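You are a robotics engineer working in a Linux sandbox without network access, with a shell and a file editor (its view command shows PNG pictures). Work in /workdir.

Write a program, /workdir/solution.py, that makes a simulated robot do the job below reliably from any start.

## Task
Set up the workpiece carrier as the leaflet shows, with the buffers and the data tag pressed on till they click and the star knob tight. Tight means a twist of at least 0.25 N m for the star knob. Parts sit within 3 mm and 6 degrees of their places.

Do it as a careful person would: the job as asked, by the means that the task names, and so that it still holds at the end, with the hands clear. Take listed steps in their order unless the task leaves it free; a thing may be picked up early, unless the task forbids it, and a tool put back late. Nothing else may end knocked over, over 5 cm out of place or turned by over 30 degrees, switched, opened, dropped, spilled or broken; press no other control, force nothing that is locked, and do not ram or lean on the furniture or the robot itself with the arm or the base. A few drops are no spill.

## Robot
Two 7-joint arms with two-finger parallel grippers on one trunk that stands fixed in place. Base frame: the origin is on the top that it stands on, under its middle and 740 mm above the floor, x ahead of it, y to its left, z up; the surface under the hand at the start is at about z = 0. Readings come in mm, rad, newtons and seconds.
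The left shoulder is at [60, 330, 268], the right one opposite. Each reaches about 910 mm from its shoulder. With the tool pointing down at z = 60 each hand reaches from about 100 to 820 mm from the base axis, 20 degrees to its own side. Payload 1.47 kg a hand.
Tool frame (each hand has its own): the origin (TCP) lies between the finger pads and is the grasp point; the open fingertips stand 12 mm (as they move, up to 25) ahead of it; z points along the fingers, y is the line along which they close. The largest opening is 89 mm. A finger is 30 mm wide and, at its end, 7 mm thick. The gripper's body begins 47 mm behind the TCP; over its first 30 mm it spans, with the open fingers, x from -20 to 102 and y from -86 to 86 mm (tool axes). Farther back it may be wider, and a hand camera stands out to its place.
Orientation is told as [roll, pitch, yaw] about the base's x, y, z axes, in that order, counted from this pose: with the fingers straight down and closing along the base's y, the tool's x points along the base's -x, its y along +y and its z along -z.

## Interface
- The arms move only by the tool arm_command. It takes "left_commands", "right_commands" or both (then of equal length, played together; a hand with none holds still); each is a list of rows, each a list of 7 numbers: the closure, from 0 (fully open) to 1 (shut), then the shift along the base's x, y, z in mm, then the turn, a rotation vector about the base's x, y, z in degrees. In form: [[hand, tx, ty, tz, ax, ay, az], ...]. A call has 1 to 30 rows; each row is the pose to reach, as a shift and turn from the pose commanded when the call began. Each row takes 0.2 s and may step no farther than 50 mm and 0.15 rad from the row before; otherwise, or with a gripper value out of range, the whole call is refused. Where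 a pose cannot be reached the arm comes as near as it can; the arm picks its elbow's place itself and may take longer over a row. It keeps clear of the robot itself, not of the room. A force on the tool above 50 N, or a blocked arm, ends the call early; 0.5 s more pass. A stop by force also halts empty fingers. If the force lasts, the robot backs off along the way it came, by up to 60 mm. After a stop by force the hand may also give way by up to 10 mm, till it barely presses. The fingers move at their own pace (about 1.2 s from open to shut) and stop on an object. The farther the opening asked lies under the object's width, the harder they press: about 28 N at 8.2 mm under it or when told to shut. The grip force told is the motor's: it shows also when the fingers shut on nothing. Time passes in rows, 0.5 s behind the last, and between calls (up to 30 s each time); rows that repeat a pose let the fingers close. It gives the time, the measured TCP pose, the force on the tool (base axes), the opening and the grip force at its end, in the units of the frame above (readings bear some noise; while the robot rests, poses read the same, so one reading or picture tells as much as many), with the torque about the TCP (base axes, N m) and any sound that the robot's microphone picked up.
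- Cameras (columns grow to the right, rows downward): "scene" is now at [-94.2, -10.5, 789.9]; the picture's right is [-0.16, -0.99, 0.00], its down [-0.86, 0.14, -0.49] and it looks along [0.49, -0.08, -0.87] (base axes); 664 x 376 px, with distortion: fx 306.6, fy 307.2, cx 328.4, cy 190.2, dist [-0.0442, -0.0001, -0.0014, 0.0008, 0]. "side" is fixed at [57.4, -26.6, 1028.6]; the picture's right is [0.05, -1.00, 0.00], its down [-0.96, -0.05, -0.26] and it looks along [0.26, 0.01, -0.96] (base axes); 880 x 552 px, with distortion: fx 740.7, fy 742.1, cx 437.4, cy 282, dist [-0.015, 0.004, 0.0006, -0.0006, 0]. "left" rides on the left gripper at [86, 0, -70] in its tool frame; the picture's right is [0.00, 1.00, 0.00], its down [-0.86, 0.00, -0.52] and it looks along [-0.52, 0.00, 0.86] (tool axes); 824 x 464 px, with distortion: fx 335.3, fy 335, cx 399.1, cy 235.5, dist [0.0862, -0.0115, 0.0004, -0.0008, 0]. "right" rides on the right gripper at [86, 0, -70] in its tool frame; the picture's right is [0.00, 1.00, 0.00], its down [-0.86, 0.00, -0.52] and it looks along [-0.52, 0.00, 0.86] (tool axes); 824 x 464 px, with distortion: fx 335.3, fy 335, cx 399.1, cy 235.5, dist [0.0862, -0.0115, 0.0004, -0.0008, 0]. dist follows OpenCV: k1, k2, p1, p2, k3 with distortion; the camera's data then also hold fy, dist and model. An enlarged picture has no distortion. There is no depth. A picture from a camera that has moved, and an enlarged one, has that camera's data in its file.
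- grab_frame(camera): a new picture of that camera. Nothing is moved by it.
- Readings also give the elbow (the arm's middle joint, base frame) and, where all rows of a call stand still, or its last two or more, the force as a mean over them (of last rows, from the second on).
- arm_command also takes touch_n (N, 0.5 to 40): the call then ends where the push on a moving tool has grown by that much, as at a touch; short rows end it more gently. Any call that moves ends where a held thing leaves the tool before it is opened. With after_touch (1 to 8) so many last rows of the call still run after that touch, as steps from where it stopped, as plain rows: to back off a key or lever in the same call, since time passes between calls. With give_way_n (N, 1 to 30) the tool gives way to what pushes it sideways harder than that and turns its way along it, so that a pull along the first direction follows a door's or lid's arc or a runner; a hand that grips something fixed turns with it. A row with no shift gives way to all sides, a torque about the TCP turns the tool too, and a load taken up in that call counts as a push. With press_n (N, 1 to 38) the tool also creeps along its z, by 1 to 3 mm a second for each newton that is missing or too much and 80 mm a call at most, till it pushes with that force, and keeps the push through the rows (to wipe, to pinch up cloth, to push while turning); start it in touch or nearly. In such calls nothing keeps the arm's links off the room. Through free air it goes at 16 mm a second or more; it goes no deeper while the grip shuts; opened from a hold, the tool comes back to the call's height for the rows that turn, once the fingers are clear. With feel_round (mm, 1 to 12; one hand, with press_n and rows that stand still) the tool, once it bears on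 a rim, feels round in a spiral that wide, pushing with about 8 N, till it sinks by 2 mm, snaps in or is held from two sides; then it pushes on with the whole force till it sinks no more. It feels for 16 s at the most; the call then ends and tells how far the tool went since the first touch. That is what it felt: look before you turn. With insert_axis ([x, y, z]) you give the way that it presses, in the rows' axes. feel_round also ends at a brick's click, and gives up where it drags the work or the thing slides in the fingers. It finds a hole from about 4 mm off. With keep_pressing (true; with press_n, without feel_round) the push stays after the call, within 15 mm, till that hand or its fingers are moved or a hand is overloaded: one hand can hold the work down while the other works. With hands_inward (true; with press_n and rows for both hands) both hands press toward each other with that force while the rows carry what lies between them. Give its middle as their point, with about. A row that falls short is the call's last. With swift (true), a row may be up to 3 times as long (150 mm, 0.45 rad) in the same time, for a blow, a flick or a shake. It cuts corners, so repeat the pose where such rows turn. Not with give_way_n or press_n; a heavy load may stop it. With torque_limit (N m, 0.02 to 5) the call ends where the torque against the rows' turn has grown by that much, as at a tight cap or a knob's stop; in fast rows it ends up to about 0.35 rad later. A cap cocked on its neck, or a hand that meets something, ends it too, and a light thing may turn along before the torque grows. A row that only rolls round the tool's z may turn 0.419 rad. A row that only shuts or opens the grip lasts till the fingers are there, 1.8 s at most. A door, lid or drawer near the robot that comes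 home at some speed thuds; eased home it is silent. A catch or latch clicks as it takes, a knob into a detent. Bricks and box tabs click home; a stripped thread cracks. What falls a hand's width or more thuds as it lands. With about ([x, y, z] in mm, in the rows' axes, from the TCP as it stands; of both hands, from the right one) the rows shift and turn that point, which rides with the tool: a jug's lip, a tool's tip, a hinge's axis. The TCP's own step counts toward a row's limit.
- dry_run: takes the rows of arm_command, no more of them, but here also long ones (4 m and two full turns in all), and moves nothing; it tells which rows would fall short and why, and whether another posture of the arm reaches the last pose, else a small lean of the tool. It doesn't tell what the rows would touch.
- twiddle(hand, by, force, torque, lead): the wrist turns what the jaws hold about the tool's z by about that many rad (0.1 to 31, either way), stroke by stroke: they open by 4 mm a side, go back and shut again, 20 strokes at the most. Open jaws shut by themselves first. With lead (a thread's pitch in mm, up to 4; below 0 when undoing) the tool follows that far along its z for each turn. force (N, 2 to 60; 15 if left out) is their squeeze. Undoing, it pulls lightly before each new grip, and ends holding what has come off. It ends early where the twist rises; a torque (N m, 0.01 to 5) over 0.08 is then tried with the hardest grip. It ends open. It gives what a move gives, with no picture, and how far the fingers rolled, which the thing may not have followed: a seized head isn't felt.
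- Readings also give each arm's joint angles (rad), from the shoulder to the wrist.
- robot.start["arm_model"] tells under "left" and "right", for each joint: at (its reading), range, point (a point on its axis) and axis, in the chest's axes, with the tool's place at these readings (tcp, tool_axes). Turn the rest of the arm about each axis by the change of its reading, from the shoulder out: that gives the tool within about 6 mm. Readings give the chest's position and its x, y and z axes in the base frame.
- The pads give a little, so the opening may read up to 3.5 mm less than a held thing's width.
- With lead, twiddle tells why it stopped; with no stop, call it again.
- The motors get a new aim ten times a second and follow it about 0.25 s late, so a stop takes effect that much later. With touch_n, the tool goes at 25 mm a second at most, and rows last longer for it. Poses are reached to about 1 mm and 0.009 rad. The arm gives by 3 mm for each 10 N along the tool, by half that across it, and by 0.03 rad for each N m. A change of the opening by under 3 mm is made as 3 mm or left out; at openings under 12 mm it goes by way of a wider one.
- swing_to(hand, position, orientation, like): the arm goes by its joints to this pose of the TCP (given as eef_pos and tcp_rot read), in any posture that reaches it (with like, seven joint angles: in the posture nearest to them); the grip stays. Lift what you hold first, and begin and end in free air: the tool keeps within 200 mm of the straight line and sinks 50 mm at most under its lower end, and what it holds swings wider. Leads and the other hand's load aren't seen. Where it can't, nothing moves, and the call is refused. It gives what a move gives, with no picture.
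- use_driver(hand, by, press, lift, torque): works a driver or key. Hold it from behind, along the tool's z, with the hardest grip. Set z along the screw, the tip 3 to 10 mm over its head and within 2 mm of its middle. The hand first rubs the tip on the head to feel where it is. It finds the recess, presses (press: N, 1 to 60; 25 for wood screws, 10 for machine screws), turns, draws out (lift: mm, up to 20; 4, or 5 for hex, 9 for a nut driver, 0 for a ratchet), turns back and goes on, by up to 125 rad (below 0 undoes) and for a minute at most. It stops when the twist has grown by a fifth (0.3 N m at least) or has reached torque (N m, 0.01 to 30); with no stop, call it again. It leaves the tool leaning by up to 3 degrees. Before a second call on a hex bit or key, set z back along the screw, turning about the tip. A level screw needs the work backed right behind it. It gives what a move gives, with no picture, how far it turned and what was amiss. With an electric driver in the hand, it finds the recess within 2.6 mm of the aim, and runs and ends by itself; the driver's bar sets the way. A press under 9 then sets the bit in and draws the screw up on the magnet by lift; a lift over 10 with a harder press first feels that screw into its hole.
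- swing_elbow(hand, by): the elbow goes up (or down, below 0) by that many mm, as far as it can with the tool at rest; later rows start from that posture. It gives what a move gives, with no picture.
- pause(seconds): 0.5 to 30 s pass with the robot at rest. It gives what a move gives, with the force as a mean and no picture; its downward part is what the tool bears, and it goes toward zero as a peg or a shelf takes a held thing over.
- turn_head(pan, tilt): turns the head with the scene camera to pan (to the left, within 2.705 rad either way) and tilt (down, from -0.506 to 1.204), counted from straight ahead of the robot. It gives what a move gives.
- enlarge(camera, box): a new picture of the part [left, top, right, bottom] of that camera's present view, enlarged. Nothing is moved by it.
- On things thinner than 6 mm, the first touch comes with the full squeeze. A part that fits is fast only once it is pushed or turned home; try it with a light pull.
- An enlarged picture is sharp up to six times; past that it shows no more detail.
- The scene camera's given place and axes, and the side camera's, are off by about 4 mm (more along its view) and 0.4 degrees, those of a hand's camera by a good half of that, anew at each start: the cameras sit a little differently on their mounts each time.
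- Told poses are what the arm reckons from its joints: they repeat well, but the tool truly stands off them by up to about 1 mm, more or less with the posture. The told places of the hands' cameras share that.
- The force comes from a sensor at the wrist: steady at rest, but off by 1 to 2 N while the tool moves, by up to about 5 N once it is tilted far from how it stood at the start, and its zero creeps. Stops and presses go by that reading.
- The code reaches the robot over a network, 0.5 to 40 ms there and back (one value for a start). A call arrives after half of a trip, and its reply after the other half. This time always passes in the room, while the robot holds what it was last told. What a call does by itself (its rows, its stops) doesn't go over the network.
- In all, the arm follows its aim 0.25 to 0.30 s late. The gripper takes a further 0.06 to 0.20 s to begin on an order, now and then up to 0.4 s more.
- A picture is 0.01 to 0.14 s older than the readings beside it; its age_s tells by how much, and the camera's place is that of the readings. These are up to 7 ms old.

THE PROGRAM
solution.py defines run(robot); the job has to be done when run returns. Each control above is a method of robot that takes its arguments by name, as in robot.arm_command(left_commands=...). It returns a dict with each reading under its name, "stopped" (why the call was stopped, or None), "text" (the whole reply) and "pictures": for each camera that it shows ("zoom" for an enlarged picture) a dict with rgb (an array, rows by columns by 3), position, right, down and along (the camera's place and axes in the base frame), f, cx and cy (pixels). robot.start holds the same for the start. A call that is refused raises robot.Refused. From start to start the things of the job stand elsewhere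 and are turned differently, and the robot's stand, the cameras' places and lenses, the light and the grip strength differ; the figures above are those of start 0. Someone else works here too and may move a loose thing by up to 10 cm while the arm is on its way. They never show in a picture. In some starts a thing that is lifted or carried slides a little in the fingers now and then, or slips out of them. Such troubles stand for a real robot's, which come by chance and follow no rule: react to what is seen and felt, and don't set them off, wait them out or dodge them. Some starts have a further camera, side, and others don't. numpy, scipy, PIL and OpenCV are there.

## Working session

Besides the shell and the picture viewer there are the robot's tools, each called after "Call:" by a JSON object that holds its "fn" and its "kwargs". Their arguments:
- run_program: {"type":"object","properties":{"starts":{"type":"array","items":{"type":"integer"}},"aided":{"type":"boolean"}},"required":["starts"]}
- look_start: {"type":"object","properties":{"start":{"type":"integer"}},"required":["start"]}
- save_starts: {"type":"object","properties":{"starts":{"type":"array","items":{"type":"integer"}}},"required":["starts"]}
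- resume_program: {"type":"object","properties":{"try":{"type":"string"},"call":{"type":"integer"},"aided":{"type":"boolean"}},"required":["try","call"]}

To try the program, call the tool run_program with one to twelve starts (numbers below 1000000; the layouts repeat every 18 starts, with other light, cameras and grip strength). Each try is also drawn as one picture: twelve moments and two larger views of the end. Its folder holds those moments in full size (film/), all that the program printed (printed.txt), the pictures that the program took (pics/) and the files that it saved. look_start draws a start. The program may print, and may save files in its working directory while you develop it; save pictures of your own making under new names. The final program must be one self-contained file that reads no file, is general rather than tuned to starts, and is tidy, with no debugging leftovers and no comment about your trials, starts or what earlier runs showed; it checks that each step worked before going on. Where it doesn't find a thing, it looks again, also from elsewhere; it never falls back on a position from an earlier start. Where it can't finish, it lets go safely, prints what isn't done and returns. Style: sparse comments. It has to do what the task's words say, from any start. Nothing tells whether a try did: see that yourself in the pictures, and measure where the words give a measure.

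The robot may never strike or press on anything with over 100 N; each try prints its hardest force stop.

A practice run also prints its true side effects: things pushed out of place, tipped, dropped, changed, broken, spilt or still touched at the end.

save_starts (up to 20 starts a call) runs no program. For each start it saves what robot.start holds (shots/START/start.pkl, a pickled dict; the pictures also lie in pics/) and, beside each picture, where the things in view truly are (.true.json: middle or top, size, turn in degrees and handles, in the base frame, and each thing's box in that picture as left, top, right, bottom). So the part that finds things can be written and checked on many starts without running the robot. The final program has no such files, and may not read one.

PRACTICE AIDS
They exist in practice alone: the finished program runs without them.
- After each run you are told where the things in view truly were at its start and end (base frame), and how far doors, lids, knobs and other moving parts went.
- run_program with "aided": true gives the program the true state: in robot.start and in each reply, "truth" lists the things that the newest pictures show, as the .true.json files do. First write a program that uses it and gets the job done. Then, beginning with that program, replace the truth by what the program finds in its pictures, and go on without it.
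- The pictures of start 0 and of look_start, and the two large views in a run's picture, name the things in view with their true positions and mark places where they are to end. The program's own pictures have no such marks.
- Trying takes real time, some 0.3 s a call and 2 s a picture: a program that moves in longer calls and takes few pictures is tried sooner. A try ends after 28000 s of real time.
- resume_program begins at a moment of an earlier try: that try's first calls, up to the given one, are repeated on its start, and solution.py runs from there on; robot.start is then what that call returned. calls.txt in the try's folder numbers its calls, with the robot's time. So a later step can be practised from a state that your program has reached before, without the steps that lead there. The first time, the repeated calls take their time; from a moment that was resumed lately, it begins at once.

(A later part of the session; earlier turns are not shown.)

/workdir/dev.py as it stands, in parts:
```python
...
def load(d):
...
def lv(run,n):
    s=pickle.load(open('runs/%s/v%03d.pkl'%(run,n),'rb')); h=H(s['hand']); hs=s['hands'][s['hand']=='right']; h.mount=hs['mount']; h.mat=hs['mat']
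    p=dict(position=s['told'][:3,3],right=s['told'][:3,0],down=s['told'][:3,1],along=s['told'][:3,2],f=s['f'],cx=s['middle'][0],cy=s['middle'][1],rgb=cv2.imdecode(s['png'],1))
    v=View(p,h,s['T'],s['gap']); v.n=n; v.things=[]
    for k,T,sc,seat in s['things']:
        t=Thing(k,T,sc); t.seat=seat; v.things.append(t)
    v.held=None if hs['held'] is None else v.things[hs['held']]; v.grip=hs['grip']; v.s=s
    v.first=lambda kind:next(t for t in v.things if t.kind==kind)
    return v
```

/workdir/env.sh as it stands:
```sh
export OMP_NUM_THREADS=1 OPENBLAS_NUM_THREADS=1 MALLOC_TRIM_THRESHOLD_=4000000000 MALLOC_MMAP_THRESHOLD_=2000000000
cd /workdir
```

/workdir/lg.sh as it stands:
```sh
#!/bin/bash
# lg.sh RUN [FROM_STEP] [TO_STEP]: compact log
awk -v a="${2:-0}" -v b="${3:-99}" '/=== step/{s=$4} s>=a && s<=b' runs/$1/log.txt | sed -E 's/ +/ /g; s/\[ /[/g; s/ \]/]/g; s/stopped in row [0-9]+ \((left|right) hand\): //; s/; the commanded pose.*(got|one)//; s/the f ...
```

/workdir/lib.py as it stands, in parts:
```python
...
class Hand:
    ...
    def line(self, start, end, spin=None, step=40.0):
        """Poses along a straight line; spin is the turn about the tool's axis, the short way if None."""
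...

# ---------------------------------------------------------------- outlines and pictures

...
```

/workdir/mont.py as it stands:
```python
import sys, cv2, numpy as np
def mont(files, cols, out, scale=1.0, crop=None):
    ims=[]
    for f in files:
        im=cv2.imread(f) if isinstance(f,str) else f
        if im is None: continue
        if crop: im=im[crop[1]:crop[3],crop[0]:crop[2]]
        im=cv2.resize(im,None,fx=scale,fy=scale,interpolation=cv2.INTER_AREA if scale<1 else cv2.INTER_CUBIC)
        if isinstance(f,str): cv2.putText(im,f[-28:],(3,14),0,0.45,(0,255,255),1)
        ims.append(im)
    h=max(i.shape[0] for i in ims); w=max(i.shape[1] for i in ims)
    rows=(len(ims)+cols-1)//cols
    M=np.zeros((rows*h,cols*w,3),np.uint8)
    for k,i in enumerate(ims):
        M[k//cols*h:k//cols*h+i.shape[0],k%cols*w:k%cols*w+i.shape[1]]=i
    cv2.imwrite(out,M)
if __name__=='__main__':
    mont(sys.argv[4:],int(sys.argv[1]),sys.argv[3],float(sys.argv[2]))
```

View /workdir/v/a.png

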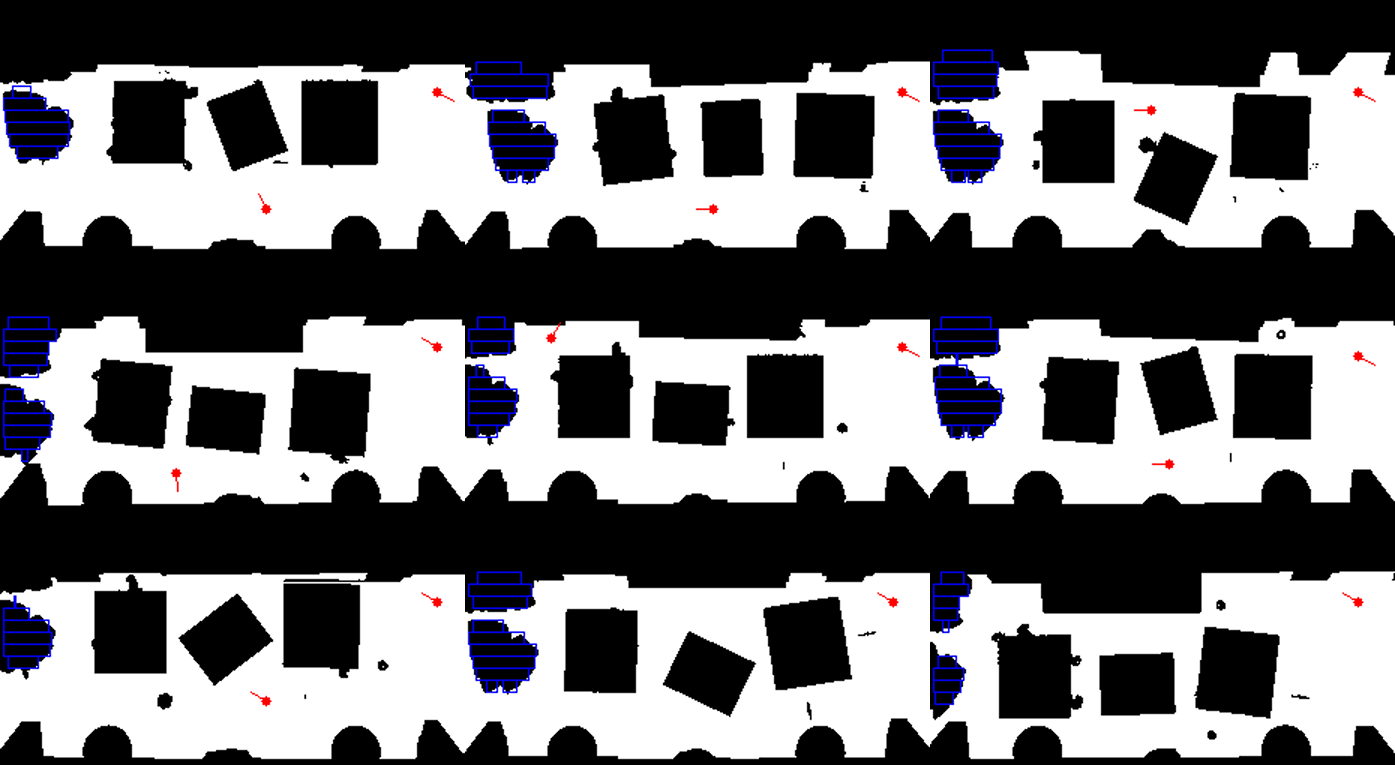

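Call:
{"fn": "run_program", "kwargs": {"starts": [29,40,44,46,50,51]}}

```text
start 29: the program ran to its end; ended at 415 s after 207 calls; force stops 3, the hardest at 74 N; side effects: none; picture: runs/011_start29/film.png
truly, at the start (base frame, mm): carrier plate middle [223.0, -38.0, 39.0], turned 156.0 degrees; brass bush middle [329.0, -227.0, 22.0], turned -93.0 degrees; thin locating pin middle [197.0, -313.0, 27.0], turned 150.0 degrees; brass bush middle [254.0, -405.0, 12.0], turned 44.0 degrees; thick locating pin middle [173.0, -193.0, 11.0], turned -92.0 degrees; nest plate middle [396.0, -290.0, 38.0], turned -93.0 degrees; thick washer middle [396.0, 319.0, 14.0], turned 151.0 degrees; corner buffer middle [413.0, 240.0, 22.0], turned -178.0 degrees; corner buffer middle [243.0, 131.0, 22.0], turned -34.0 degrees; corner buffer middle [334.0, 322.0, 20.0], turned 42.0 degrees; corner buffer middle [304.0, 205.0, 22.0], turned -104.0 degrees; star knob middle [311.0, 40.0, 14.0], turned -98.0 degrees; data tag middle [259.0, 331.0, 15.0], turned -180.0 degrees; blue t-shirt middle [522.0, 526.0, 46.0], its own corners (two of the hem, then the upper outer ends) [[423.0, 569.0, 2.0], [455.0, 550.0, 1.0], [425.0, 486.0, 31.0], [425.0, 501.0, 4.0]], the middle of its top edge [580.0, 504.0, 79.0], 13% lying open; orange wiper middle [302.0, 507.0, 19.0], its own corners [[203.0, 486.0, 26.0], [215.0, 563.0, 1.0], [401.0, 606.0, 1.0], [273.0, 462.0, 10.0]], 28% lying open; leaflet middle [568.0, -55.0, 133.0], turned -92.0 degrees
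truly, at the end (base frame, mm): carrier plate middle [222.0, -38.0, 39.0], turned 156.0 degrees; brass bush middle [329.0, -227.0, 22.0], turned -93.0 degrees; thin locating pin middle [197.0, -313.0, 27.0], turned 150.0 degrees; brass bush middle [254.0, -405.0, 12.0], turned 44.0 degrees; thick locating pin middle [173.0, -193.0, 11.0], turned -92.0 degrees; nest plate middle [396.0, -290.0, 38.0], turned -93.0 degrees; thick washer middle [396.0, 319.0, 14.0], turned 151.0 degrees; corner buffer middle [325.0, -13.0, 30.0], turned 142.0 degrees; corner buffer middle [273.0, -130.0, 30.0], turned -41.0 degrees; corner buffer middle [171.0, 54.0, 30.0], turned 136.0 degrees; corner buffer middle [119.0, -63.0, 30.0], turned -178.0 degrees; star knob middle [311.0, 40.0, 14.0], turned -98.0 degrees; data tag middle [548.0, 266.0, 15.0], turned 119.0 degrees; orange wiper middle [302.0, 507.0, 19.0], its own corners [[203.0, 486.0, 26.0], [215.0, 563.0, 1.0], [401.0, 606.0, 1.0], [273.0, 462.0, 10.0]], 28% lying open; blue t-shirt middle [522.0, 526.0, 46.0], its own corners (two of the hem, then the upper outer ends) [[423.0, 569.0, 2.0], [455.0, 550.0, 1.0], [425.0, 486.0, 31.0], [425.0, 501.0, 4.0]], the middle of its top edge [580.0, 504.0, 79.0], 13% lying open; pin board middle [331.0, -288.0, 15.0], turned -93.0 degrees
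left hand stopped in row 19 (left hand): the force on the tool passed its limit at 57 N (the readings are from after the stop); the commanded pose is now the measured one; looking again
left hand stopped in row 21 (left hand): the force on the tool passed its limit at 63 N (the readings are from after the stop); the commanded pose is now the measured one; looking again
left hand stopped in row 19 (left hand): the force on the tool passed its limit at 74 N (the readings are from after the stop); the commanded pose is now the measured one; looking again
the left hand fell short; looking again
not done: tag, bush, bush, thin pin, thick pin, nest, washer, knob

start 40: the program ran to its end; ended at 840 s after 459 calls; force stops 0; side effects: none; picture: runs/011_start40/film.png
truly, at the start (base frame, mm): carrier plate middle [276.0, 15.0, 39.0], turned -94.0 degrees; brass bush middle [253.0, -99.0, 18.0], turned 170.0 degrees; thin locating pin middle [483.0, -280.0, 11.0], turned -64.0 degrees; brass bush middle [238.0, -388.0, 12.0], turned 50.0 degrees; thick locating pin middle [143.0, -228.0, 11.0], turned 87.0 degrees; nest plate middle [385.0, -235.0, 38.0], turned -90.0 degrees; thick washer middle [355.0, 171.0, 14.0], turned 116.0 degrees; corner buffer middle [373.0, 363.0, 22.0], turned 95.0 degrees; corner buffer middle [445.0, 209.0, 16.0], turned 107.0 degrees; corner buffer middle [310.0, 281.0, 22.0], turned -99.0 degrees; corner buffer middle [409.0, 302.0, 22.0], turned -76.0 degrees; star knob middle [239.0, 206.0, 26.0], turned 104.0 degrees; data tag middle [260.0, 330.0, 19.0], turned 90.0 degrees; leaflet middle [571.0, -58.0, 133.0], turned -91.0 degrees; pin board middle [320.0, -235.0, 15.0], turned -90.0 degrees; blue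 t-shirt middle [521.0, 576.0, 46.0], its own corners (two of the hem, then the upper outer ends) [[423.0, 619.0, 2.0], [455.0, 601.0, 1.0], [424.0, 536.0, 31.0], [425.0, 551.0, 4.0]], the middle of its top edge [580.0, 555.0, 79.0], 13% lying open
truly, at the end (base frame, mm): carrier plate middle [276.0, 16.0, 39.0], turned -94.0 degrees; brass bush middle [279.0, 52.0, 18.0], turned -158.0 degrees; thin locating pin middle [484.0, -281.0, 11.0], turned -64.0 degrees; brass bush middle [274.0, -20.0, 18.0], turned -56.0 degrees; thick locating pin middle [143.0, -228.0, 11.0], turned 87.0 degrees; nest plate middle [385.0, -235.0, 38.0], turned -90.0 degrees; thick washer middle [355.0, 171.0, 14.0], turned 116.0 degrees; corner buffer middle [334.0, -72.0, 30.0], turned 27.0 degrees; corner buffer middle [206.0, -63.0, 30.0], turned 19.0 degrees; corner buffer middle [218.0, 105.0, 30.0], turned -123.0 degrees; corner buffer middle [346.0, 95.0, 30.0], turned -65.0 degrees; star knob middle [239.0, 206.0, 26.0], turned 104.0 degrees; data tag middle [219.0, 20.0, 27.0], turned 128.0 degrees; orange wiper middle [302.0, 557.0, 19.0], its own corners [[203.0, 536.0, 26.0], [215.0, 613.0, 1.0], [401.0, 656.0, 1.0], [273.0, 513.0, 10.0]], 28% lying open; blue t-shirt middle [521.0, 576.0, 46.0], its own corners (two of the hem, then the upper outer ends) [[423.0, 619.0, 2.0], [455.0, 601.0, 1.0], [424.0, 536.0, 31.0], [425.0, 551.0, 4.0]], the middle of its top edge [580.0, 555.0, 79.0], 13% lying open; buffer board middle [320.0, 270.0, 9.0], turned -90.0 degrees
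right hand stopped in row 6 (right hand): the arm was blocked (hand on something outside); the commanded pose is now the measured one; looking again
there is no way to carry the thin pin; looking again
there is no way to carry the thin pin; looking again
there is no way to carry the thin pin; looking again
there is no way to carry the thin pin; looking again
not done: thin pin, thick pin, nest, washer, knob

start 44: the program ran to its end; ended at 945 s after 503 calls; force stops 1, the hardest at 50 N; side effects: none; picture: runs/011_start44/film.png
truly, at the start (base frame, mm): carrier plate middle [353.0, 17.0, 39.0], turned 127.0 degrees; brass bush middle [260.0, -293.0, 12.0], turned -173.0 degrees; thin locating pin middle [325.0, -205.0, 32.0], turned -91.0 degrees; brass bush middle [284.0, -399.0, 12.0], turned 111.0 degrees; thick locating pin middle [207.0, -191.0, 11.0], turned -91.0 degrees; nest plate middle [451.0, -238.0, 38.0], turned -91.0 degrees; thick washer middle [448.0, 369.0, 14.0], turned -112.0 degrees; corner buffer middle [398.0, 286.0, 22.0], turned 170.0 degrees; corner buffer middle [447.0, 183.0, 22.0], turned 12.0 degrees; corner buffer middle [494.0, 259.0, 17.0], turned 100.0 degrees; corner buffer middle [372.0, 198.0, 22.0], turned -94.0 degrees; star knob middle [189.0, 178.0, 14.0], turned 79.0 degrees; data tag middle [341.0, 355.0, 19.0], turned 2.0 degrees; buffer board middle [370.0, 270.0, 9.0], turned -90.0 degrees; leaflet middle [624.0, -20.0, 133.0], turned -89.0 degrees; blue t-shirt middle [572.0, 576.0, 46.0], its own corners (two of the hem, then the upper outer ends) [[473.0, 619.0, 2.0], [505.0, 600.0, 1.0], [475.0, 536.0, 31.0], [475.0, 551.0, 4.0]], the middle of its top edge [630.0, 554.0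, 79.0], 13% lying open
truly, at the end (base frame, mm): carrier plate middle [356.0, 14.0, 39.0], turned 127.0 degrees; brass bush middle [378.0, -15.0, 18.0], turned -49.0 degrees; thin locating pin middle [378.0, -14.0, 37.0], turned -68.0 degrees; brass bush middle [335.0, 43.0, 17.0], turned -161.0 degrees; thick locating pin middle [335.0, 44.0, 37.0], turned -15.0 degrees; nest plate middle [357.0, 15.0, 49.0], turned 127.0 degrees; thick washer middle [356.0, 14.0, 61.0], turned -81.0 degrees; corner buffer middle [458.0, -15.0, 30.0], turned 121.0 degrees; corner buffer middle [255.0, 43.0, 30.0], turned -36.0 degrees; corner buffer middle [357.0, 120.0, 31.0], turned 142.0 degrees; corner buffer middle [356.0, -92.0, 30.0], turned -83.0 degrees; star knob middle [356.0, 14.0, 79.0], turned 117.0 degrees; data tag middle [402.0, 48.0, 27.0], turned -33.0 degrees; orange wiper middle [352.0, 557.0, 19.0], its own corners [[253.0, 536.0, 26.0], [265.0, 613.0, 1.0], [451.0, 656.0, 1.0], [323.0, 512.0, 10.0]], 28% lying open; buffer board middle [370.0, 270.0, 9.0], turned -90.0 degrees; pin board middle [386.0, -236.0, 15.0], turned -91.0 degrees
the right hand fell short; looking again
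the left hand fell short; looking again
the left hand fell short; looking again

start 46: the program ran to its end; ended at 661 s after 322 calls; force stops 3, the hardest at 50 N; side effects: none; picture: runs/011_start46/film.png
truly, at the start (base frame, mm): carrier plate middle [296.0, 7.0, 39.0], turned 98.0 degrees; brass bush middle [395.0, -111.0, 12.0], turned 110.0 degrees; thin locating pin middle [208.0, -205.0, 32.0], turned -90.0 degrees; brass bush middle [265.0, -295.0, 22.0], turned -90.0 degrees; thick locating pin middle [160.0, -349.0, 27.0], turned 120.0 degrees; nest plate middle [335.0, -235.0, 38.0], turned -90.0 degrees; thick washer middle [395.0, 311.0, 10.0], turned 87.0 degrees; corner buffer middle [391.0, 177.0, 18.0], turned -91.0 degrees; corner buffer middle [392.0, 236.0, 17.0], turned 83.0 degrees; corner buffer middle [352.0, 376.0, 17.0], turned -41.0 degrees; corner buffer middle [295.0, 249.0, 22.0], turned 154.0 degrees; star knob middle [241.0, 154.0, 15.0], turned 118.0 degrees; data tag middle [249.0, 317.0, 19.0], turned -33.0 degrees; leaflet middle [536.0, 34.0, 133.0], turned -90.0 degrees; blue t-shirt middle [472.0, 576.0, 46.0], its own corners (two of the hem, then the upper outer ends) [[373.0, 619.0, 2.0], [405.0, 600.0, 1.0], [375.0, 536.0, 31.0], [375.0, 551.0, 4.0]], the middle of its top edge [530.0, 554.0, 79.0], 13% lying open; orange wiper middle [252.0, 557.0, 19.0], its own corners [[153.0, 536.0, 26.0], [165.0, 613.0, 1.0], [351.0, 656.0, 1.0], [223.0, 512.0, 10.0]], 28% lying open
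truly, at the end (base frame, mm): carrier plate middle [296.0, 11.0, 39.0], turned 98.0 degrees; brass bush middle [549.0, -379.0, 14.0], turned -180.0 degrees; thin locating pin middle [208.0, -205.0, 32.0], turned -90.0 degrees; brass bush middle [301.0, -24.0, 18.0], turned 16.0 degrees; thick locating pin middle [160.0, -349.0, 27.0], turned 120.0 degrees; nest plate middle [335.0, -235.0, 38.0], turned -90.0 degrees; thick washer middle [395.0, 311.0, 10.0], turned 87.0 degrees; corner buffer middle [347.0, 104.0, 30.0], turned 124.0 degrees; corner buffer middle [372.0, -62.0, 30.0], turned 6.0 degrees; corner buffer middle [245.0, -81.0, 30.0], turned 143.0 degrees; corner buffer middle [220.0, 85.0, 30.0], turned 99.0 degrees; star knob middle [241.0, 154.0, 15.0], turned 118.0 degrees; data tag middle [352.0, 20.0, 27.0], turned 36.0 degrees; orange wiper middle [252.0, 557.0, 19.0], its own corners [[153.0, 536.0, 26.0], [165.0, 613.0, 1.0], [351.0, 656.0, 1.0], [223.0, 512.0, 10.0]], 28% lying open; blue t-shirt middle [472.0, 576.0, 46.0], its own corners (two of the hem, then the upper outer ends) [[373.0, 619.0, 2.0], [405.0, 600.0, 1.0], [375.0, 536.0, 31.0], [375.0, 551.0, 4.0]], the middle of its top edge [530.0, 554.0, 79.0], 13% lying open; buffer board middle [270.0, 270.0, 9.0], turned -90.0 degrees
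the buffer is not between the fingers; looking again
the right hand fell short; looking again
right hand stopped in row 5 (right hand): the force on the tool passed its limit at 50 N (the readings are from after the stop); the commanded pose is now the measured one; looking again
right hand stopped in row 5 (right hand): the force on the tool passed its limit at 50 N (the readings are from after the stop); the commanded pose is now the measured one; looking again
right hand stopped in row 5 (right hand): the force on the tool passed its limit at 50 N (the readings are from after the stop); the commanded pose is now the measured one; looking again
not done: bush, thin pin, thick pin, nest, washer, knob

start 50: the program ran to its end; ended at 690 s after 345 calls; force stops 3, the hardest at 51 N; side effects: none; picture: runs/011_start50/film.png
truly, at the start (base frame, mm): carrier plate middle [234.0, 65.0, 39.0], turned -88.0 degrees; brass bush middle [98.0, -133.0, 12.0], turned -27.0 degrees; thin locating pin middle [213.0, -70.0, 27.0], turned 124.0 degrees; brass bush middle [441.0, -158.0, 12.0], turned 84.0 degrees; thick locating pin middle [200.0, -366.0, 11.0], turned 172.0 degrees; nest plate middle [330.0, -208.0, 38.0], turned -97.0 degrees; thick washer middle [295.0, 227.0, 10.0], turned -123.0 degrees; corner buffer middle [355.0, 425.0, 22.0], turned -32.0 degrees; corner buffer middle [348.0, 296.0, 22.0], turned 111.0 degrees; corner buffer middle [374.0, 361.0, 17.0], turned 167.0 degrees; corner buffer middle [214.0, 368.0, 22.0], turned 64.0 degrees; star knob middle [186.0, 228.0, 17.0], turned 61.0 degrees; data tag middle [288.0, 343.0, 19.0], turned 174.0 degrees; leaflet middle [517.0, 104.0, 133.0], turned -90.0 degrees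; blue t-shirt middle [472.0, 626.0, 46.0], its own corners (two of the hem, then the upper outer ends) [[373.0, 669.0, 2.0], [405.0, 650.0, 1.0], [375.0, 586.0, 31.0], [375.0, 601.0, 4.0]], the middle of its top edge [530.0, 604.0, 79.0], 13% lying open; buffer board middle [253.0, 336.0, 9.0], turned -90.0 degrees
truly, at the end (base frame, mm): carrier plate middle [234.0, 62.0, 39.0], turned -88.0 degrees; brass bush middle [233.0, 98.0, 18.0], turned 14.0 degrees; thin locating pin middle [213.0, -70.0, 27.0], turned 124.0 degrees; brass bush middle [510.0, -290.0, 12.0], turned -143.0 degrees; thick locating pin middle [200.0, -366.0, 11.0], turned 172.0 degrees; nest plate middle [330.0, -208.0, 38.0], turned -97.0 degrees; thick washer middle [294.0, 227.0, 10.0], turned -123.0 degrees; corner buffer middle [295.0, 148.0, 31.0], turned -98.0 degrees; corner buffer middle [167.0, 143.0, 30.0], turned 92.0 degrees; corner buffer middle [174.0, -24.0, 30.0], turned 2.0 degrees; corner buffer middle [302.0, -19.0, 30.0], turned -115.0 degrees; star knob middle [186.0, 228.0, 17.0], turned 61.0 degrees; data tag middle [177.0, 60.0, 27.0], turned 65.0 degrees; orange wiper middle [252.0, 607.0, 19.0], its own corners [[153.0, 586.0, 26.0], [165.0, 663.0, 1.0], [351.0, 706.0, 1.0], [223.0, 562.0, 10.0]], 28% lying open; buffer board middle [253.0, 337.0, 9.0], turned -90.0 degrees; blue t-shirt middle [472.0, 626.0, 46.0], its own corners (two of the hem, then the upper outer ends) [[373.0, 669.0, 2.0], [405.0, 650.0, 1.0], [375.0, 586.0, 31.0], [375.0, 601.0, 4.0]], the middle of its top edge [530.0, 604.0, 79.0], 13% lying open
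the bush did not come along; looking again
right hand stopped in row 8 (right hand): the force on the tool passed its limit at 51 N (the readings are from after the stop); the commanded pose is now the measured one; looking again
right hand stopped in row 3 (right hand): the arm was blocked (hand on something outside); the commanded pose is now the measured one; looking again
right hand stopped in row 8 (right hand): the force on the tool passed its limit at 50 N (the readings are from after the stop); the commanded pose is now the measured one; looking again
not done: bush, thin pin, thick pin, nest, washer, knob

start 51: the program ran to its end; ended at 808 s after 399 calls; force stops 0; side effects: none; picture: runs/011_start51/film.png
truly, at the start (base frame, mm): carrier plate middle [296.0, 10.0, 39.0], turned 122.0 degrees; brass bush middle [365.0, -175.0, 22.0], turned -90.0 degrees; thin locating pin middle [194.0, -192.0, 11.0], turned 91.0 degrees; brass bush middle [507.0, -311.0, 14.0], turned 90.0 degrees; thick locating pin middle [247.0, -294.0, 27.0], turned 43.0 degrees; nest plate middle [435.0, -235.0, 38.0], turned -90.0 degrees; thick washer middle [415.0, 171.0, 14.0], turned 161.0 degrees; corner buffer middle [494.0, 224.0, 17.0], turned -99.0 degrees; corner buffer middle [357.0, 338.0, 22.0], turned 3.0 degrees; corner buffer middle [297.0, 312.0, 22.0], turned 177.0 degrees; corner buffer middle [328.0, 234.0, 22.0], turned -115.0 degrees; star knob middle [431.0, 342.0, 26.0], turned -73.0 degrees; data tag middle [275.0, 158.0, 15.0], turned 1.0 degrees; leaflet middle [635.0, 20.0, 133.0], turned -90.0 degrees; pin board middle [370.0, -235.0, 15.0], turned -90.0 degrees; buffer board middle [370.0, 270.0, 9.0], turned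 -90.0 degrees
truly, at the end (base frame, mm): carrier plate middle [295.0, 10.0, 39.0], turned 122.0 degrees; brass bush middle [315.0, -21.0, 18.0], turned -42.0 degrees; thin locating pin middle [314.0, -21.0, 37.0], turned -32.0 degrees; brass bush middle [277.0, 41.0, 17.0], turned 124.0 degrees; thick locating pin middle [276.0, 40.0, 37.0], turned -17.0 degrees; nest plate middle [295.0, 10.0, 49.0], turned 122.0 degrees; thick washer middle [295.0, 10.0, 61.0], turned 48.0 degrees; corner buffer middle [306.0, 115.0, 30.0], turned 178.0 degrees; corner buffer middle [285.0, -95.0, 30.0], turned -59.0 degrees; corner buffer middle [394.0, -28.0, 30.0], turned -136.0 degrees; corner buffer middle [197.0, 48.0, 30.0], turned 114.0 degrees; star knob middle [295.0, 10.0, 79.0], turned 148.0 degrees; data tag middle [344.0, 40.0, 27.0], turned -49.0 degrees; orange wiper middle [352.0, 557.0, 19.0], its own corners [[253.0, 536.0, 26.0], [265.0, 613.0, 1.0], [451.0, 656.0, 1.0], [323.0, 512.0, 10.0]], 28% lying open; buffer board middle [370.0, 270.0, 9.0], turned -90.0 degrees; pin board middle [370.0, -235.0, 15.0], turned -90.0 degrees
the buffer is not between the fingers; looking again
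```

```bash
cd /workdir; ./lg.sh 011_start29 4 5; tail -45 runs/011_start29/trace.txt | cut -c1-260
```

```text
 234.7 === step 4 tag
 239.6 inspect tag [260.06 330.55 13.05] [29, 30] [('tag', 90, 123), ('tag', 90, 123), ('tag', 90, 122), ('tag', 90, 74)]
 239.6 plan left 16.09 b 100 w 29.8 10 [-0.24 0.17 -0.96] [551. 270. 35.] [0.08 0.04 -1.]
 254.2 pregrasp 31 0.93 284 [-0.16 0.95 0.3]
 256.9 down [0.05 -0.22 -0.09] False [260.51 329.75 14.75] 90
 258.3 shut 30.0 29.8 [-0.3 0. 0.3]
 267.8 set down [0.19 -0.09 0.57] True [0. 0. 0.4]
 276.7 TROUBLE left hand the force on the tool passed its limit at 57 N (the readings are from after the stop)
 309.5 things nest 395,-291,37 t0 s92; carrier 222,-38,10 t0 s74; board B 330,-288,11 t0 s81; board A 321,218,5 t0 s62; leaflet 473,-54,132 t0 s0; knob 311,38,14 t179 s108; tag 549,266,13 t88 s56; bush 253,-405,10 t71 s4
 346.1 TROUBLE left hand the force on the tool passed its limit at 63 N (the readings are from after the stop)
 375.6 things nest 394,-291,40 t0 s92; carrier 222,-39,10 t0 s73; board B 330,-288,12 t0 s82; board A 321,218,5 t0 s67; leaflet 471,-53,132 t0 s0; knob 311,38,14 t177 s116; bush 328,-228,23 t0 s57; bush 253,-404,12 t71 s
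 409.6 TROUBLE left hand the force on the tool passed its limit at 74 N (the readings are from after the stop)
 412.8 TROUBLE the left hand fell short
 221.3 arm_com l 7 {'touch_n': 15} [334.8 331.3  68.2] F [-0.2  0.  -0.2] gap 35.2 q [ 0.7 -0.4 -1.1  2.8  0.2  0.7 -1.8] 
 225.5 arm_com l 17 {} [175.8  55.   84.2] F [-0.2  0.2 -0.3] gap 35.2 q [ 0.6 -0.3  0.5  2.8  0.4  0.8  0.9] 
 226.6 arm_com l 1 {} [176.7  54.5  70.3] F [-0.1  0.1 -0.2] gap 36.8 q [ 0.6 -0.2  0.5  2.8  0.4  0.7  0.9] 
 230.0 arm_com l 13 {'touch_n': 6} [176.5  54.6  52.5] F [-0.3  0.6  1.1] gap 37.5 q [ 0.6 -0.2  0.5  2.8  0.4  0.6  0.9] stopped in row 13 (left hand): the force on the tool changed by as much as was asked; the commanded pose now lies on the row's line, as fa
 232.1 arm_com l 8 {'press_n': 36, 'insert_axis': [0, 0, -1]} [177.2  54.9  46.2] F [-8.5 13.5 34.9] gap 37.2 q [ 0.6 -0.2  0.5  2.8  0.4  0.6  0.8] heard: snap
 233.5 arm_com l 1 {} [177.1  55.1  46.2] F [-0.5  0.1  0.2] gap 44.5 q [ 0.6 -0.2  0.5  2.8  0.4  0.6  0.8] 
 234.7 arm_com l 3 {} [186.   56.4  88.9] F [-0.6  0.3  0.1] gap 44.5 q [ 0.6 -0.3  0.5  2.7  0.4  0.8  0.8] 
 237.5 arm_com l 9 {} [340.5 239.4 170.5] F [-0.4  0.3 -0.1] gap 44.5 q [ 0.1 -0.6  0.3  2.8  0.1  0.9  1.1] 
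 239.6 arm_com l 7 {} [296.  379.7 180.4] F [-0.3  0.2  0.1] gap 44.5 q [-0.3 -0.8  0.   2.8  0.   1.1  1.3] 
 254.2 arm_com l 3 {} [279.  321.4  86. ] F [-0.4  0.2  0.1] gap 39.2 q [-0.2 -0.4  0.4  2.9  0.   1.   1.7] 
 255.1 arm_com l 1 {} [269.7 327.6  54.8] F [-0.4  0.2  0.1] gap 39.2 q [-0.2 -0.4  0.4  2.9 -0.   0.8  1.7] 
 256.9 arm_com l 6 {'touch_n': 7} [265.2 331.6  33.8] F [-0.5  0.1  0.3] gap 39.2 q [-0.2 -0.3  0.4  3.  -0.   0.7  1.7] 
 258.3 arm_com l 1 {} [265.2 331.6  33.7] F [-0.3  0.   0.3] gap 30.0 q [-0.2 -0.3  0.4  3.  -0.   0.7  1.7] 
 260.2 arm_com l 7 {'touch_n': 15} [265.6 331.6  64. ] F [-0.3  0.3  0.1] gap 30.0 q [-0.2 -0.4  0.4  2.9  0.   0.9  1.7] 
 263.9 arm_com l 15 {} [550.5 269.6  63.9] F [-0.4  0.2 -0.3] gap 30.0 q [-0.1  0.3  0.3  2.2 -0.2  0.6  0.8] 
 265.4 arm_com l 5 {'touch_n': 5} [550.6 269.6  42.2] F [-0.4  0.1 -0.1] gap 30.0 q [-0.1  0.4  0.2  2.2 -0.3  0.5  0.9] 
 267.8 arm_com l 8 {'touch_n': 3} [550.6 269.7  34. ] F [0.  0.  0.4] gap 30.0 q [-0.1  0.4  0.2  2.2 -0.3  0.5  0.9] stopped in row 8 (left hand): the force on the tool changed by as much as was asked; the commanded pose now lies on the row's line, as far alo
 269.0 arm_com l 1 {} [550.6 269.7  34. ] F [-0.3  0.4  0. ] gap 40.8 q [-0.1  0.4  0.2  2.2 -0.3  0.5  0.9] 
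 270.1 arm_com l 3 {} [546.9 267.   88.8] F [-0.3  0.1  0.1] gap 40.8 q [-0.1  0.2  0.3  2.2 -0.2  0.6  0.8] 
 271.9 arm_com l 5 {} [456.3 348.8 170.2] F [0.  0.3 0.2] gap 40.8 q [-0.2 -0.2  0.2  2.5 -0.   0.8  0.8] 
 276.7 arm_com l 19 {} [634.  271.4 181.4] F [-2.4  0.4  0.8] gap 39.2 q [-0.2  0.4  0.3  1.7 -0.1  1.  -1.3] stops so far: 1, the hardest at 57 N / stopped in row 19 (left hand): the force on the tool passed its limit at 57 N (the readings are from after the 
 280.2 arm_com l 14 {} [344.1 400.4 381.8] F [-0.5  0.1  0.1] gap 40.8 q [-0.5 -0.9  0.1  2.5  0.3  1.3 -0.5] stops so far: 1, the hardest at 57 N
 285.1 arm_com l 21 {} [302.5 198.  388.9] F [-0.3  0.4  0.1] gap 40.8 q [ 0.4 -0.7  0.1  2.2  0.   1.6 -2. ] stops so far: 1, the hardest at 57 N
 286.8 arm_com l 6 {} [290.6 140.1 390.4] F [-0.5  0.2  0. ] gap 40.8 q [ 0.6 -0.5  0.1  2.   0.1  1.7 -2.5] stops so far: 1, the hardest at 57 N
 291.7 arm_com l 21 {} [297.  387.1 352.5] F [-0.3  0.2  0.1] gap 40.8 q [-0.3 -0.8  0.1  2.3  0.   1.6 -0.7] stops so far: 1, the hardest at 57 N
 293.8 arm_com l 7 {} [300.3 470.5 339.7] F [-0.4  0.2  0.2] gap 40.8 q [-0.7 -0.7  0.1  2.3  0.1  1.5 -0.1] stops so far: 1, the hardest at 57 N
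 295.8 arm_com r 7 {} [ 345.4 -399.3  385.2] F [-0.4  0.2  0.3] gap 88.8 q [-0.  -1.  -0.2  2.5 -0.1  1.2 -0.1] stops so far: 1, the hardest at 57 N
 300.7 arm_com r 21 {} [ 304.1 -205.2  388.6] F [-0.4  0.1  0. ] gap 88.8 q [ 0.8 -0.7 -0.2  2.2 -0.2  1.6 -1.7] stops so far: 1, the hardest at 57 N
 302.6 arm_com r 7 {} [ 289.8 -139.8  390. ] F [-0.3  0.   0.1] gap 88.8 q [ 1.1 -0.5 -0.3  2.  -0.1  1.7 -2.3] stops so far: 1, the hardest at 57 N
 307.5 arm_com r 21 {} [ 297.3 -387.5  352. ] F [-0.7  0.3  0.1] gap 88.8 q [ 0.1 -0.8 -0.2  2.3 -0.1  1.6 -0.4] stops so far: 1, the hardest at 57 N
 309.5 arm_com r 7 {} [ 299.5 -470.2  340.8] F [-1.   0.4 -0.4] gap 88.8 q [-0.2 -0.7 -0.2  2.3 -0.1  1.5  0.2] stops so far: 1, the hardest at 57 N
 340.9 arm_com l 7 {} [413.8 329.  152.2] F [-0.2 -0.1  0.3] gap 40.8 q [-0.7 -0.6  0.9  2.8  0.3  0.6  0.7] stops so far: 1, the hardest at 57 N
 346.1 arm_com l 21 {} [633.7 263.2 179.8] F [-3.9  0.3  2. ] gap 40.0 q [-0.7  0.6  1.   1.7 -0.5  1.1 -1. ] stops so far: 2, the hardest at 63 N / stopped in row 21 (left hand): the force on the tool passed its limit at 63 N (the readings are from after the 
 349.7 arm_com l 15 {} [328.7 171.  383.2] F [-0.3  0.2 -0.3] gap 40.8 q [-0.6 -1.2  0.6  2.3  0.7  1.5 -0.2] stops so far: 2, the hardest at 63 N
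 354.6 arm_com l 21 {} [308.7 327.8 387.6] F [-0.1  0.   0. ] gap 40.8 q [-1.5 -1.2  0.6  2.1  0.6  2.1  1.4] stops so far: 2, the hardest at 63 N
 356.5 arm_com l 7 {} [299.2 380.2 390.5] F [-0.3  0.2  0.1] gap 40.8 q [-1.8 -1.2  0.7  2.   0.5  2.2  1.9] stops so far: 2, the hardest at 63 N
 361.6 arm_com l 21 {} [300.2 470.  340. ] F [-0.5  0.1  0. ] gap 40.8 q [-1.  -0.7  0.3  2.3  0.2  1.6 -0.3] stops so far: 2, the hardest at 63 N
 363.9 arm_com r 8 {} [ 329.9 -168.4  385.4] F [-0.5  0.   0.3] gap 88.8 q [ 0.1 -0.9  0.4  2.4  0.1  1.3  0.4] stops so far: 2, the hardest at 63 N
 368.8 arm_com r 21 {} [ 308.2 -328.3  388.8] F [-0.2  0.7 -0.2] gap 88.8 q [-0.7 -0.8  0.4  2.2  0.3  1.8  2. ] stops so far: 2, the hardest at 63 N
 370.7 arm_com r 7 {} [ 299.5 -379.7  389.6] F [-0.5  0.3  0. ] gap 88.8 q [-1.  -0.8  0.5  2.1  0.2  1.9  2.5] stops so far: 2, the hardest at 63 N
 375.6 arm_com r 21 {} [ 300.1 -470.7  340. ] F [-0.4  0.3 -0.2] gap 88.8 q [-0.3 -0.7 -0.2  2.3 -0.1  1.5  0.1] stops so far: 2, the hardest at 63 N
 405.0 arm_com l 7 {} [460.4 345.1 170.2] F [-0.4  0.   0.2] gap 40.8 q [-1.1 -0.5  1.1  2.4  0.4  0.9  0.4] stops so far: 2, the hardest at 63 N
 409.6 arm_com l 19 {} [634.4 265.5 182.3] F [-2.  -0.2  0.9] gap 38.8 q [-0.8  0.7  1.2  1.7 -0.7  1.2 -0.9] stops so far: 3, the hardest at 74 N / stopped in row 19 (left hand): the force on the tool passed its limit at 74 N (the readings are from after the 
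 412.8 arm_com l 13 {} [334.1 292.5 376.2] F [-0.5  0.3 -0.1] gap 40.5 q [-2.3  1.   2.8  2.4 -0.4  1.5  0.6] stops so far: 3, the hardest at 74 N
 414.8 arm_com l 7 {} [300.6 470.3 339.5] F [-0.4  0.2 -0.2] gap 40.5 q [-2.6  1.   2.5  2.3 -0.5  1.7  0.6] stops so far: 3, the hardest at 74 N
```

View /workdir/runs/011_start29/film.png

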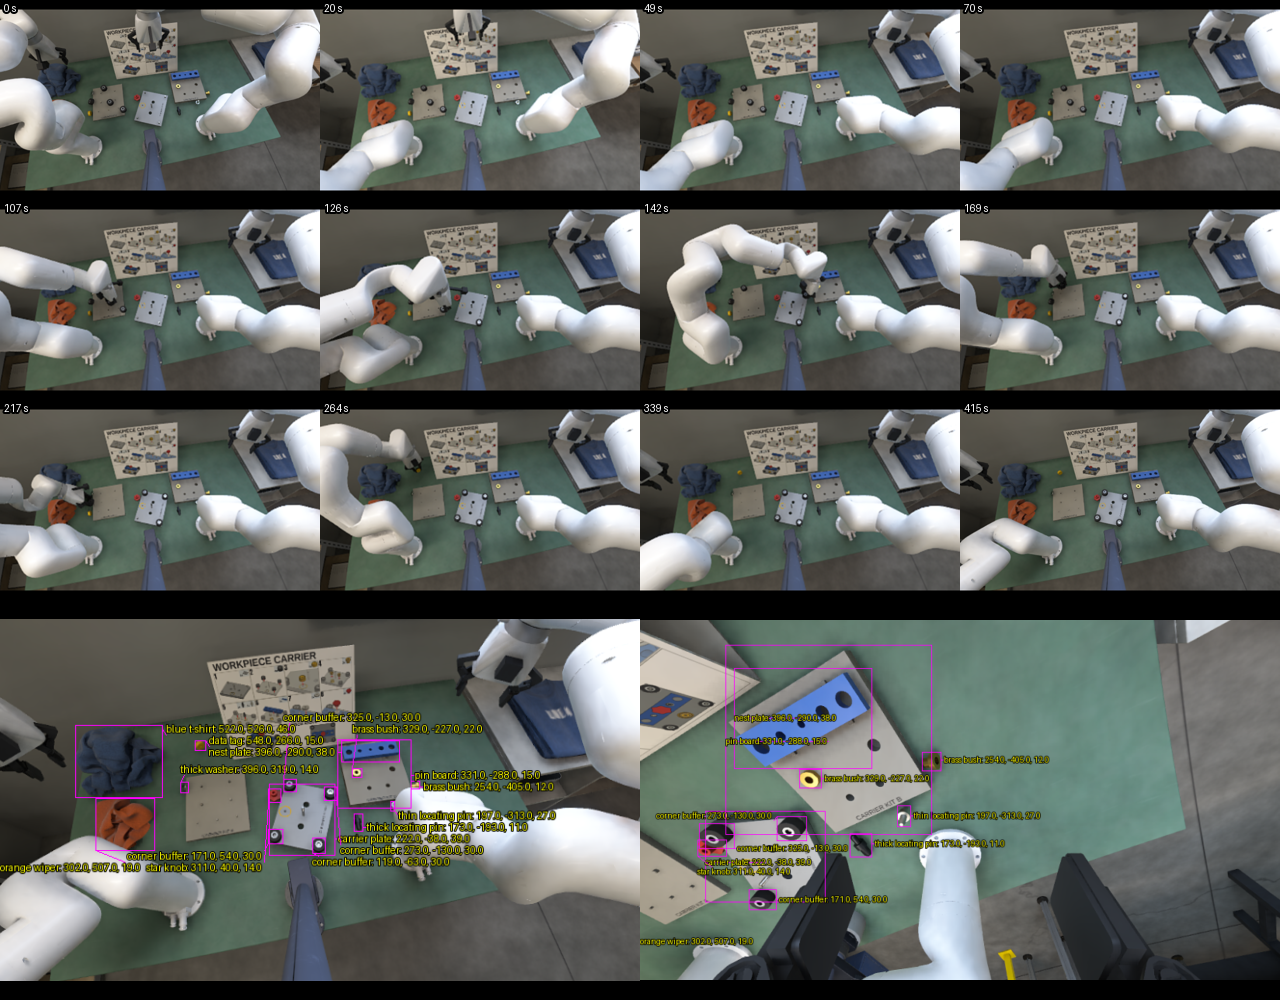

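```bash
cd /workdir && . env.sh && ls shots; python3 - <<'E'
import json,glob
for d in sorted(glob.glob('shots/*'),key=lambda s:int(s.split('/')[1])):
    seen={}
    for f in glob.glob(d+'/pics/*.true.json'):
        j=json.load(open(f)); j=j if isinstance(j,list) else j.get('things',j)
        for t in j:
            seen[t['name']]=t.get('centre') or t.get('middle')
    print(d,{k:v for k,v in seen.items() if k in('leaflet','blue t-shirt','orange wiper')}, [k for k in seen if k not in ('carrier plate','buffer board','pin board','nest plate','leaflet','corner buffer','data tag','brass bush','thin locating pin','thick locating pin','thick washer','star knob','blue t-shirt','orange wiper')])
E
python3 mont.py 2 1 v/a.png shots/0/pics/000_scene.png shots/2/pics/000_scene.png shots/11/pics/000_scene.png shots/14/pics/000_scene.png
```

```text
0
1
10
11
12
13
14
15
16
17
2
3
4
5
6
7
8
9
shots/0 {'leaflet': [617.0, -94.0, 133.0], 'orange wiper': [352.0, 507.0, 19.0]} []
shots/1 {'leaflet': [569.0, -82.0, 133.0]} []
shots/2 {'blue t-shirt': [522.0, 526.0, 46.0], 'leaflet': [577.0, -40.0, 133.0], 'orange wiper': [302.0, 507.0, 19.0]} []
shots/3 {'leaflet': [535.0, 20.0, 133.0], 'blue t-shirt': [471.0, 576.0, 46.0]} []
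shots/4 {'leaflet': [571.0, -58.0, 133.0]} []
shots/5 {'leaflet': [524.0, 143.0, 133.0], 'blue t-shirt': [472.0, 626.0, 46.0], 'orange wiper': [252.0, 607.0, 19.0]} []
shots/6 {'leaflet': [570.0, -52.0, 133.0]} []
shots/7 {'leaflet': [575.0, -35.0, 133.0]} []
shots/8 {'leaflet': [624.0, -20.0, 133.0]} []
shots/9 {'leaflet': [585.0, -30.0, 133.0], 'orange wiper': [302.0, 507.0, 19.0]} []
shots/10 {'leaflet': [536.0, 35.0, 133.0]} []
shots/11 {'leaflet': [568.0, -55.0, 133.0], 'blue t-shirt': [521.0, 526.0, 46.0]} []
shots/12 {'leaflet': [520.0, 65.0, 133.0], 'blue t-shirt': [472.0, 576.0, 46.0]} []
shots/13 {'leaflet': [585.0, -30.0, 133.0]} []
shots/14 {'leaflet': [517.0, 104.0, 133.0], 'blue t-shirt': [472.0, 626.0, 46.0], 'orange wiper': [252.0, 607.0, 19.0]} []
shots/15 {'leaflet': [635.0, 20.0, 133.0]} []
shots/16 {'leaflet': [518.0, 126.0, 133.0], 'blue t-shirt': [472.0, 576.0, 46.0]} []
shots/17 {'leaflet': [579.0, 40.0, 133.0], 'blue t-shirt': [522.0, 576.0, 46.0], 'orange wiper': [302.0, 557.0, 19.0]} []
```

View /workdir/v/a.png

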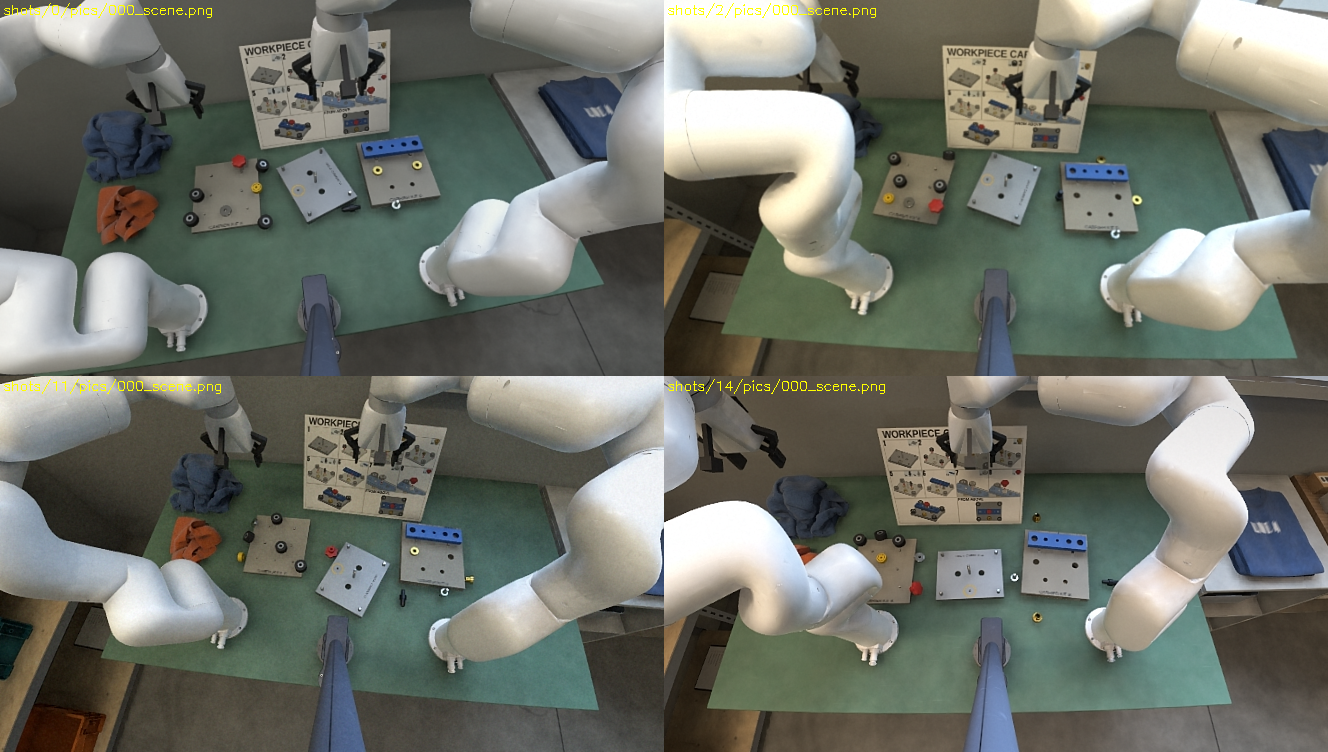

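```bash
cd /workdir && . env.sh && cat > t12.py <<'E'
from dev import *
ims=[]
for n in (0,2,14,5,12,16):
    s=pickle.load(open('shots/%d/start.pkl'%n,'rb')); p=s['pictures']['scene']
    R=np.array([p['right'],p['down'],p['along']]); K=np.array([[p['f'],0,p['cx']],[0,p.get('fy',p['f']),p['cy']],[0,0,1]])
    X,Y=np.meshgrid(np.arange(900,-200,-2.5),np.arange(1000,-1000,-2.5),indexing='ij'); P=np.stack([X,Y,0*X],-1).reshape(-1,3)
    uv=cv2.projectPoints((P-p['position'])@R.T,np.zeros(3),np.zeros(3),K,np.array(p['dist']))[0].reshape(*X.shape,2).astype(np.float32)
    im=cv2.remap(np.ascontiguousarray(p['rgb'][...,::-1]),uv,None,cv2.INTER_LINEAR)
    for x in range(500,901,100): cv2.line(im,(0,int((900-x)/2.5)),(30,int((900-x)/2.5)),(0,255,255),1); cv2.putText(im,str(x),(32,int((900-x)/2.5)+4),0,0.4,(0,255,255))
    for y in range(-900,901,100): cv2.putText(im,str(y//100),(int((1000-y)/2.5)-4,430),0,0.4,(0,255,255))
    g=im.astype(int); green=(g[...,1]>g[...,0]+6)&(g[...,1]>g[...,2]+10)
    print(n,'far',[900-2.5*np.argmax(green[:,c]) for c in (280,560,600)],'sides',[1000-2.5*np.nonzero(green[r])[0][[0,-1]] for r in (200,300)])
    ims.append(im)
mont(ims,2,'v/a.png',1)
E
python3 t12.py
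```

```text
0 far [np.float64(755.0), np.float64(755.0), np.float64(755.0)] sides [array([ 675., -750.]), array([ 610. , -367.5])]
2 far [np.float64(677.5), np.float64(680.0), np.float64(675.0)] sides [array([ 457.5, -735. ]), array([ 670. , -382.5])]
14 far [np.float64(127.5), np.float64(620.0), np.float64(607.5)] sides [array([ 495. , -592.5]), array([ 227.5, -632.5])]
5 far [np.float64(430.0), np.float64(645.0), np.float64(642.5)] sides [array([ 512.5, -302.5]), array([ 377.5, -227.5])]
12 far [np.float64(477.5), np.float64(642.5), np.float64(642.5)] sides [array([ 480., -625.]), array([ 382.5, -250. ])]
16 far [np.float64(405.0), np.float64(637.5), np.float64(640.0)] sides [array([ 725. , -677.5]), array([ 360. , -692.5])]
```

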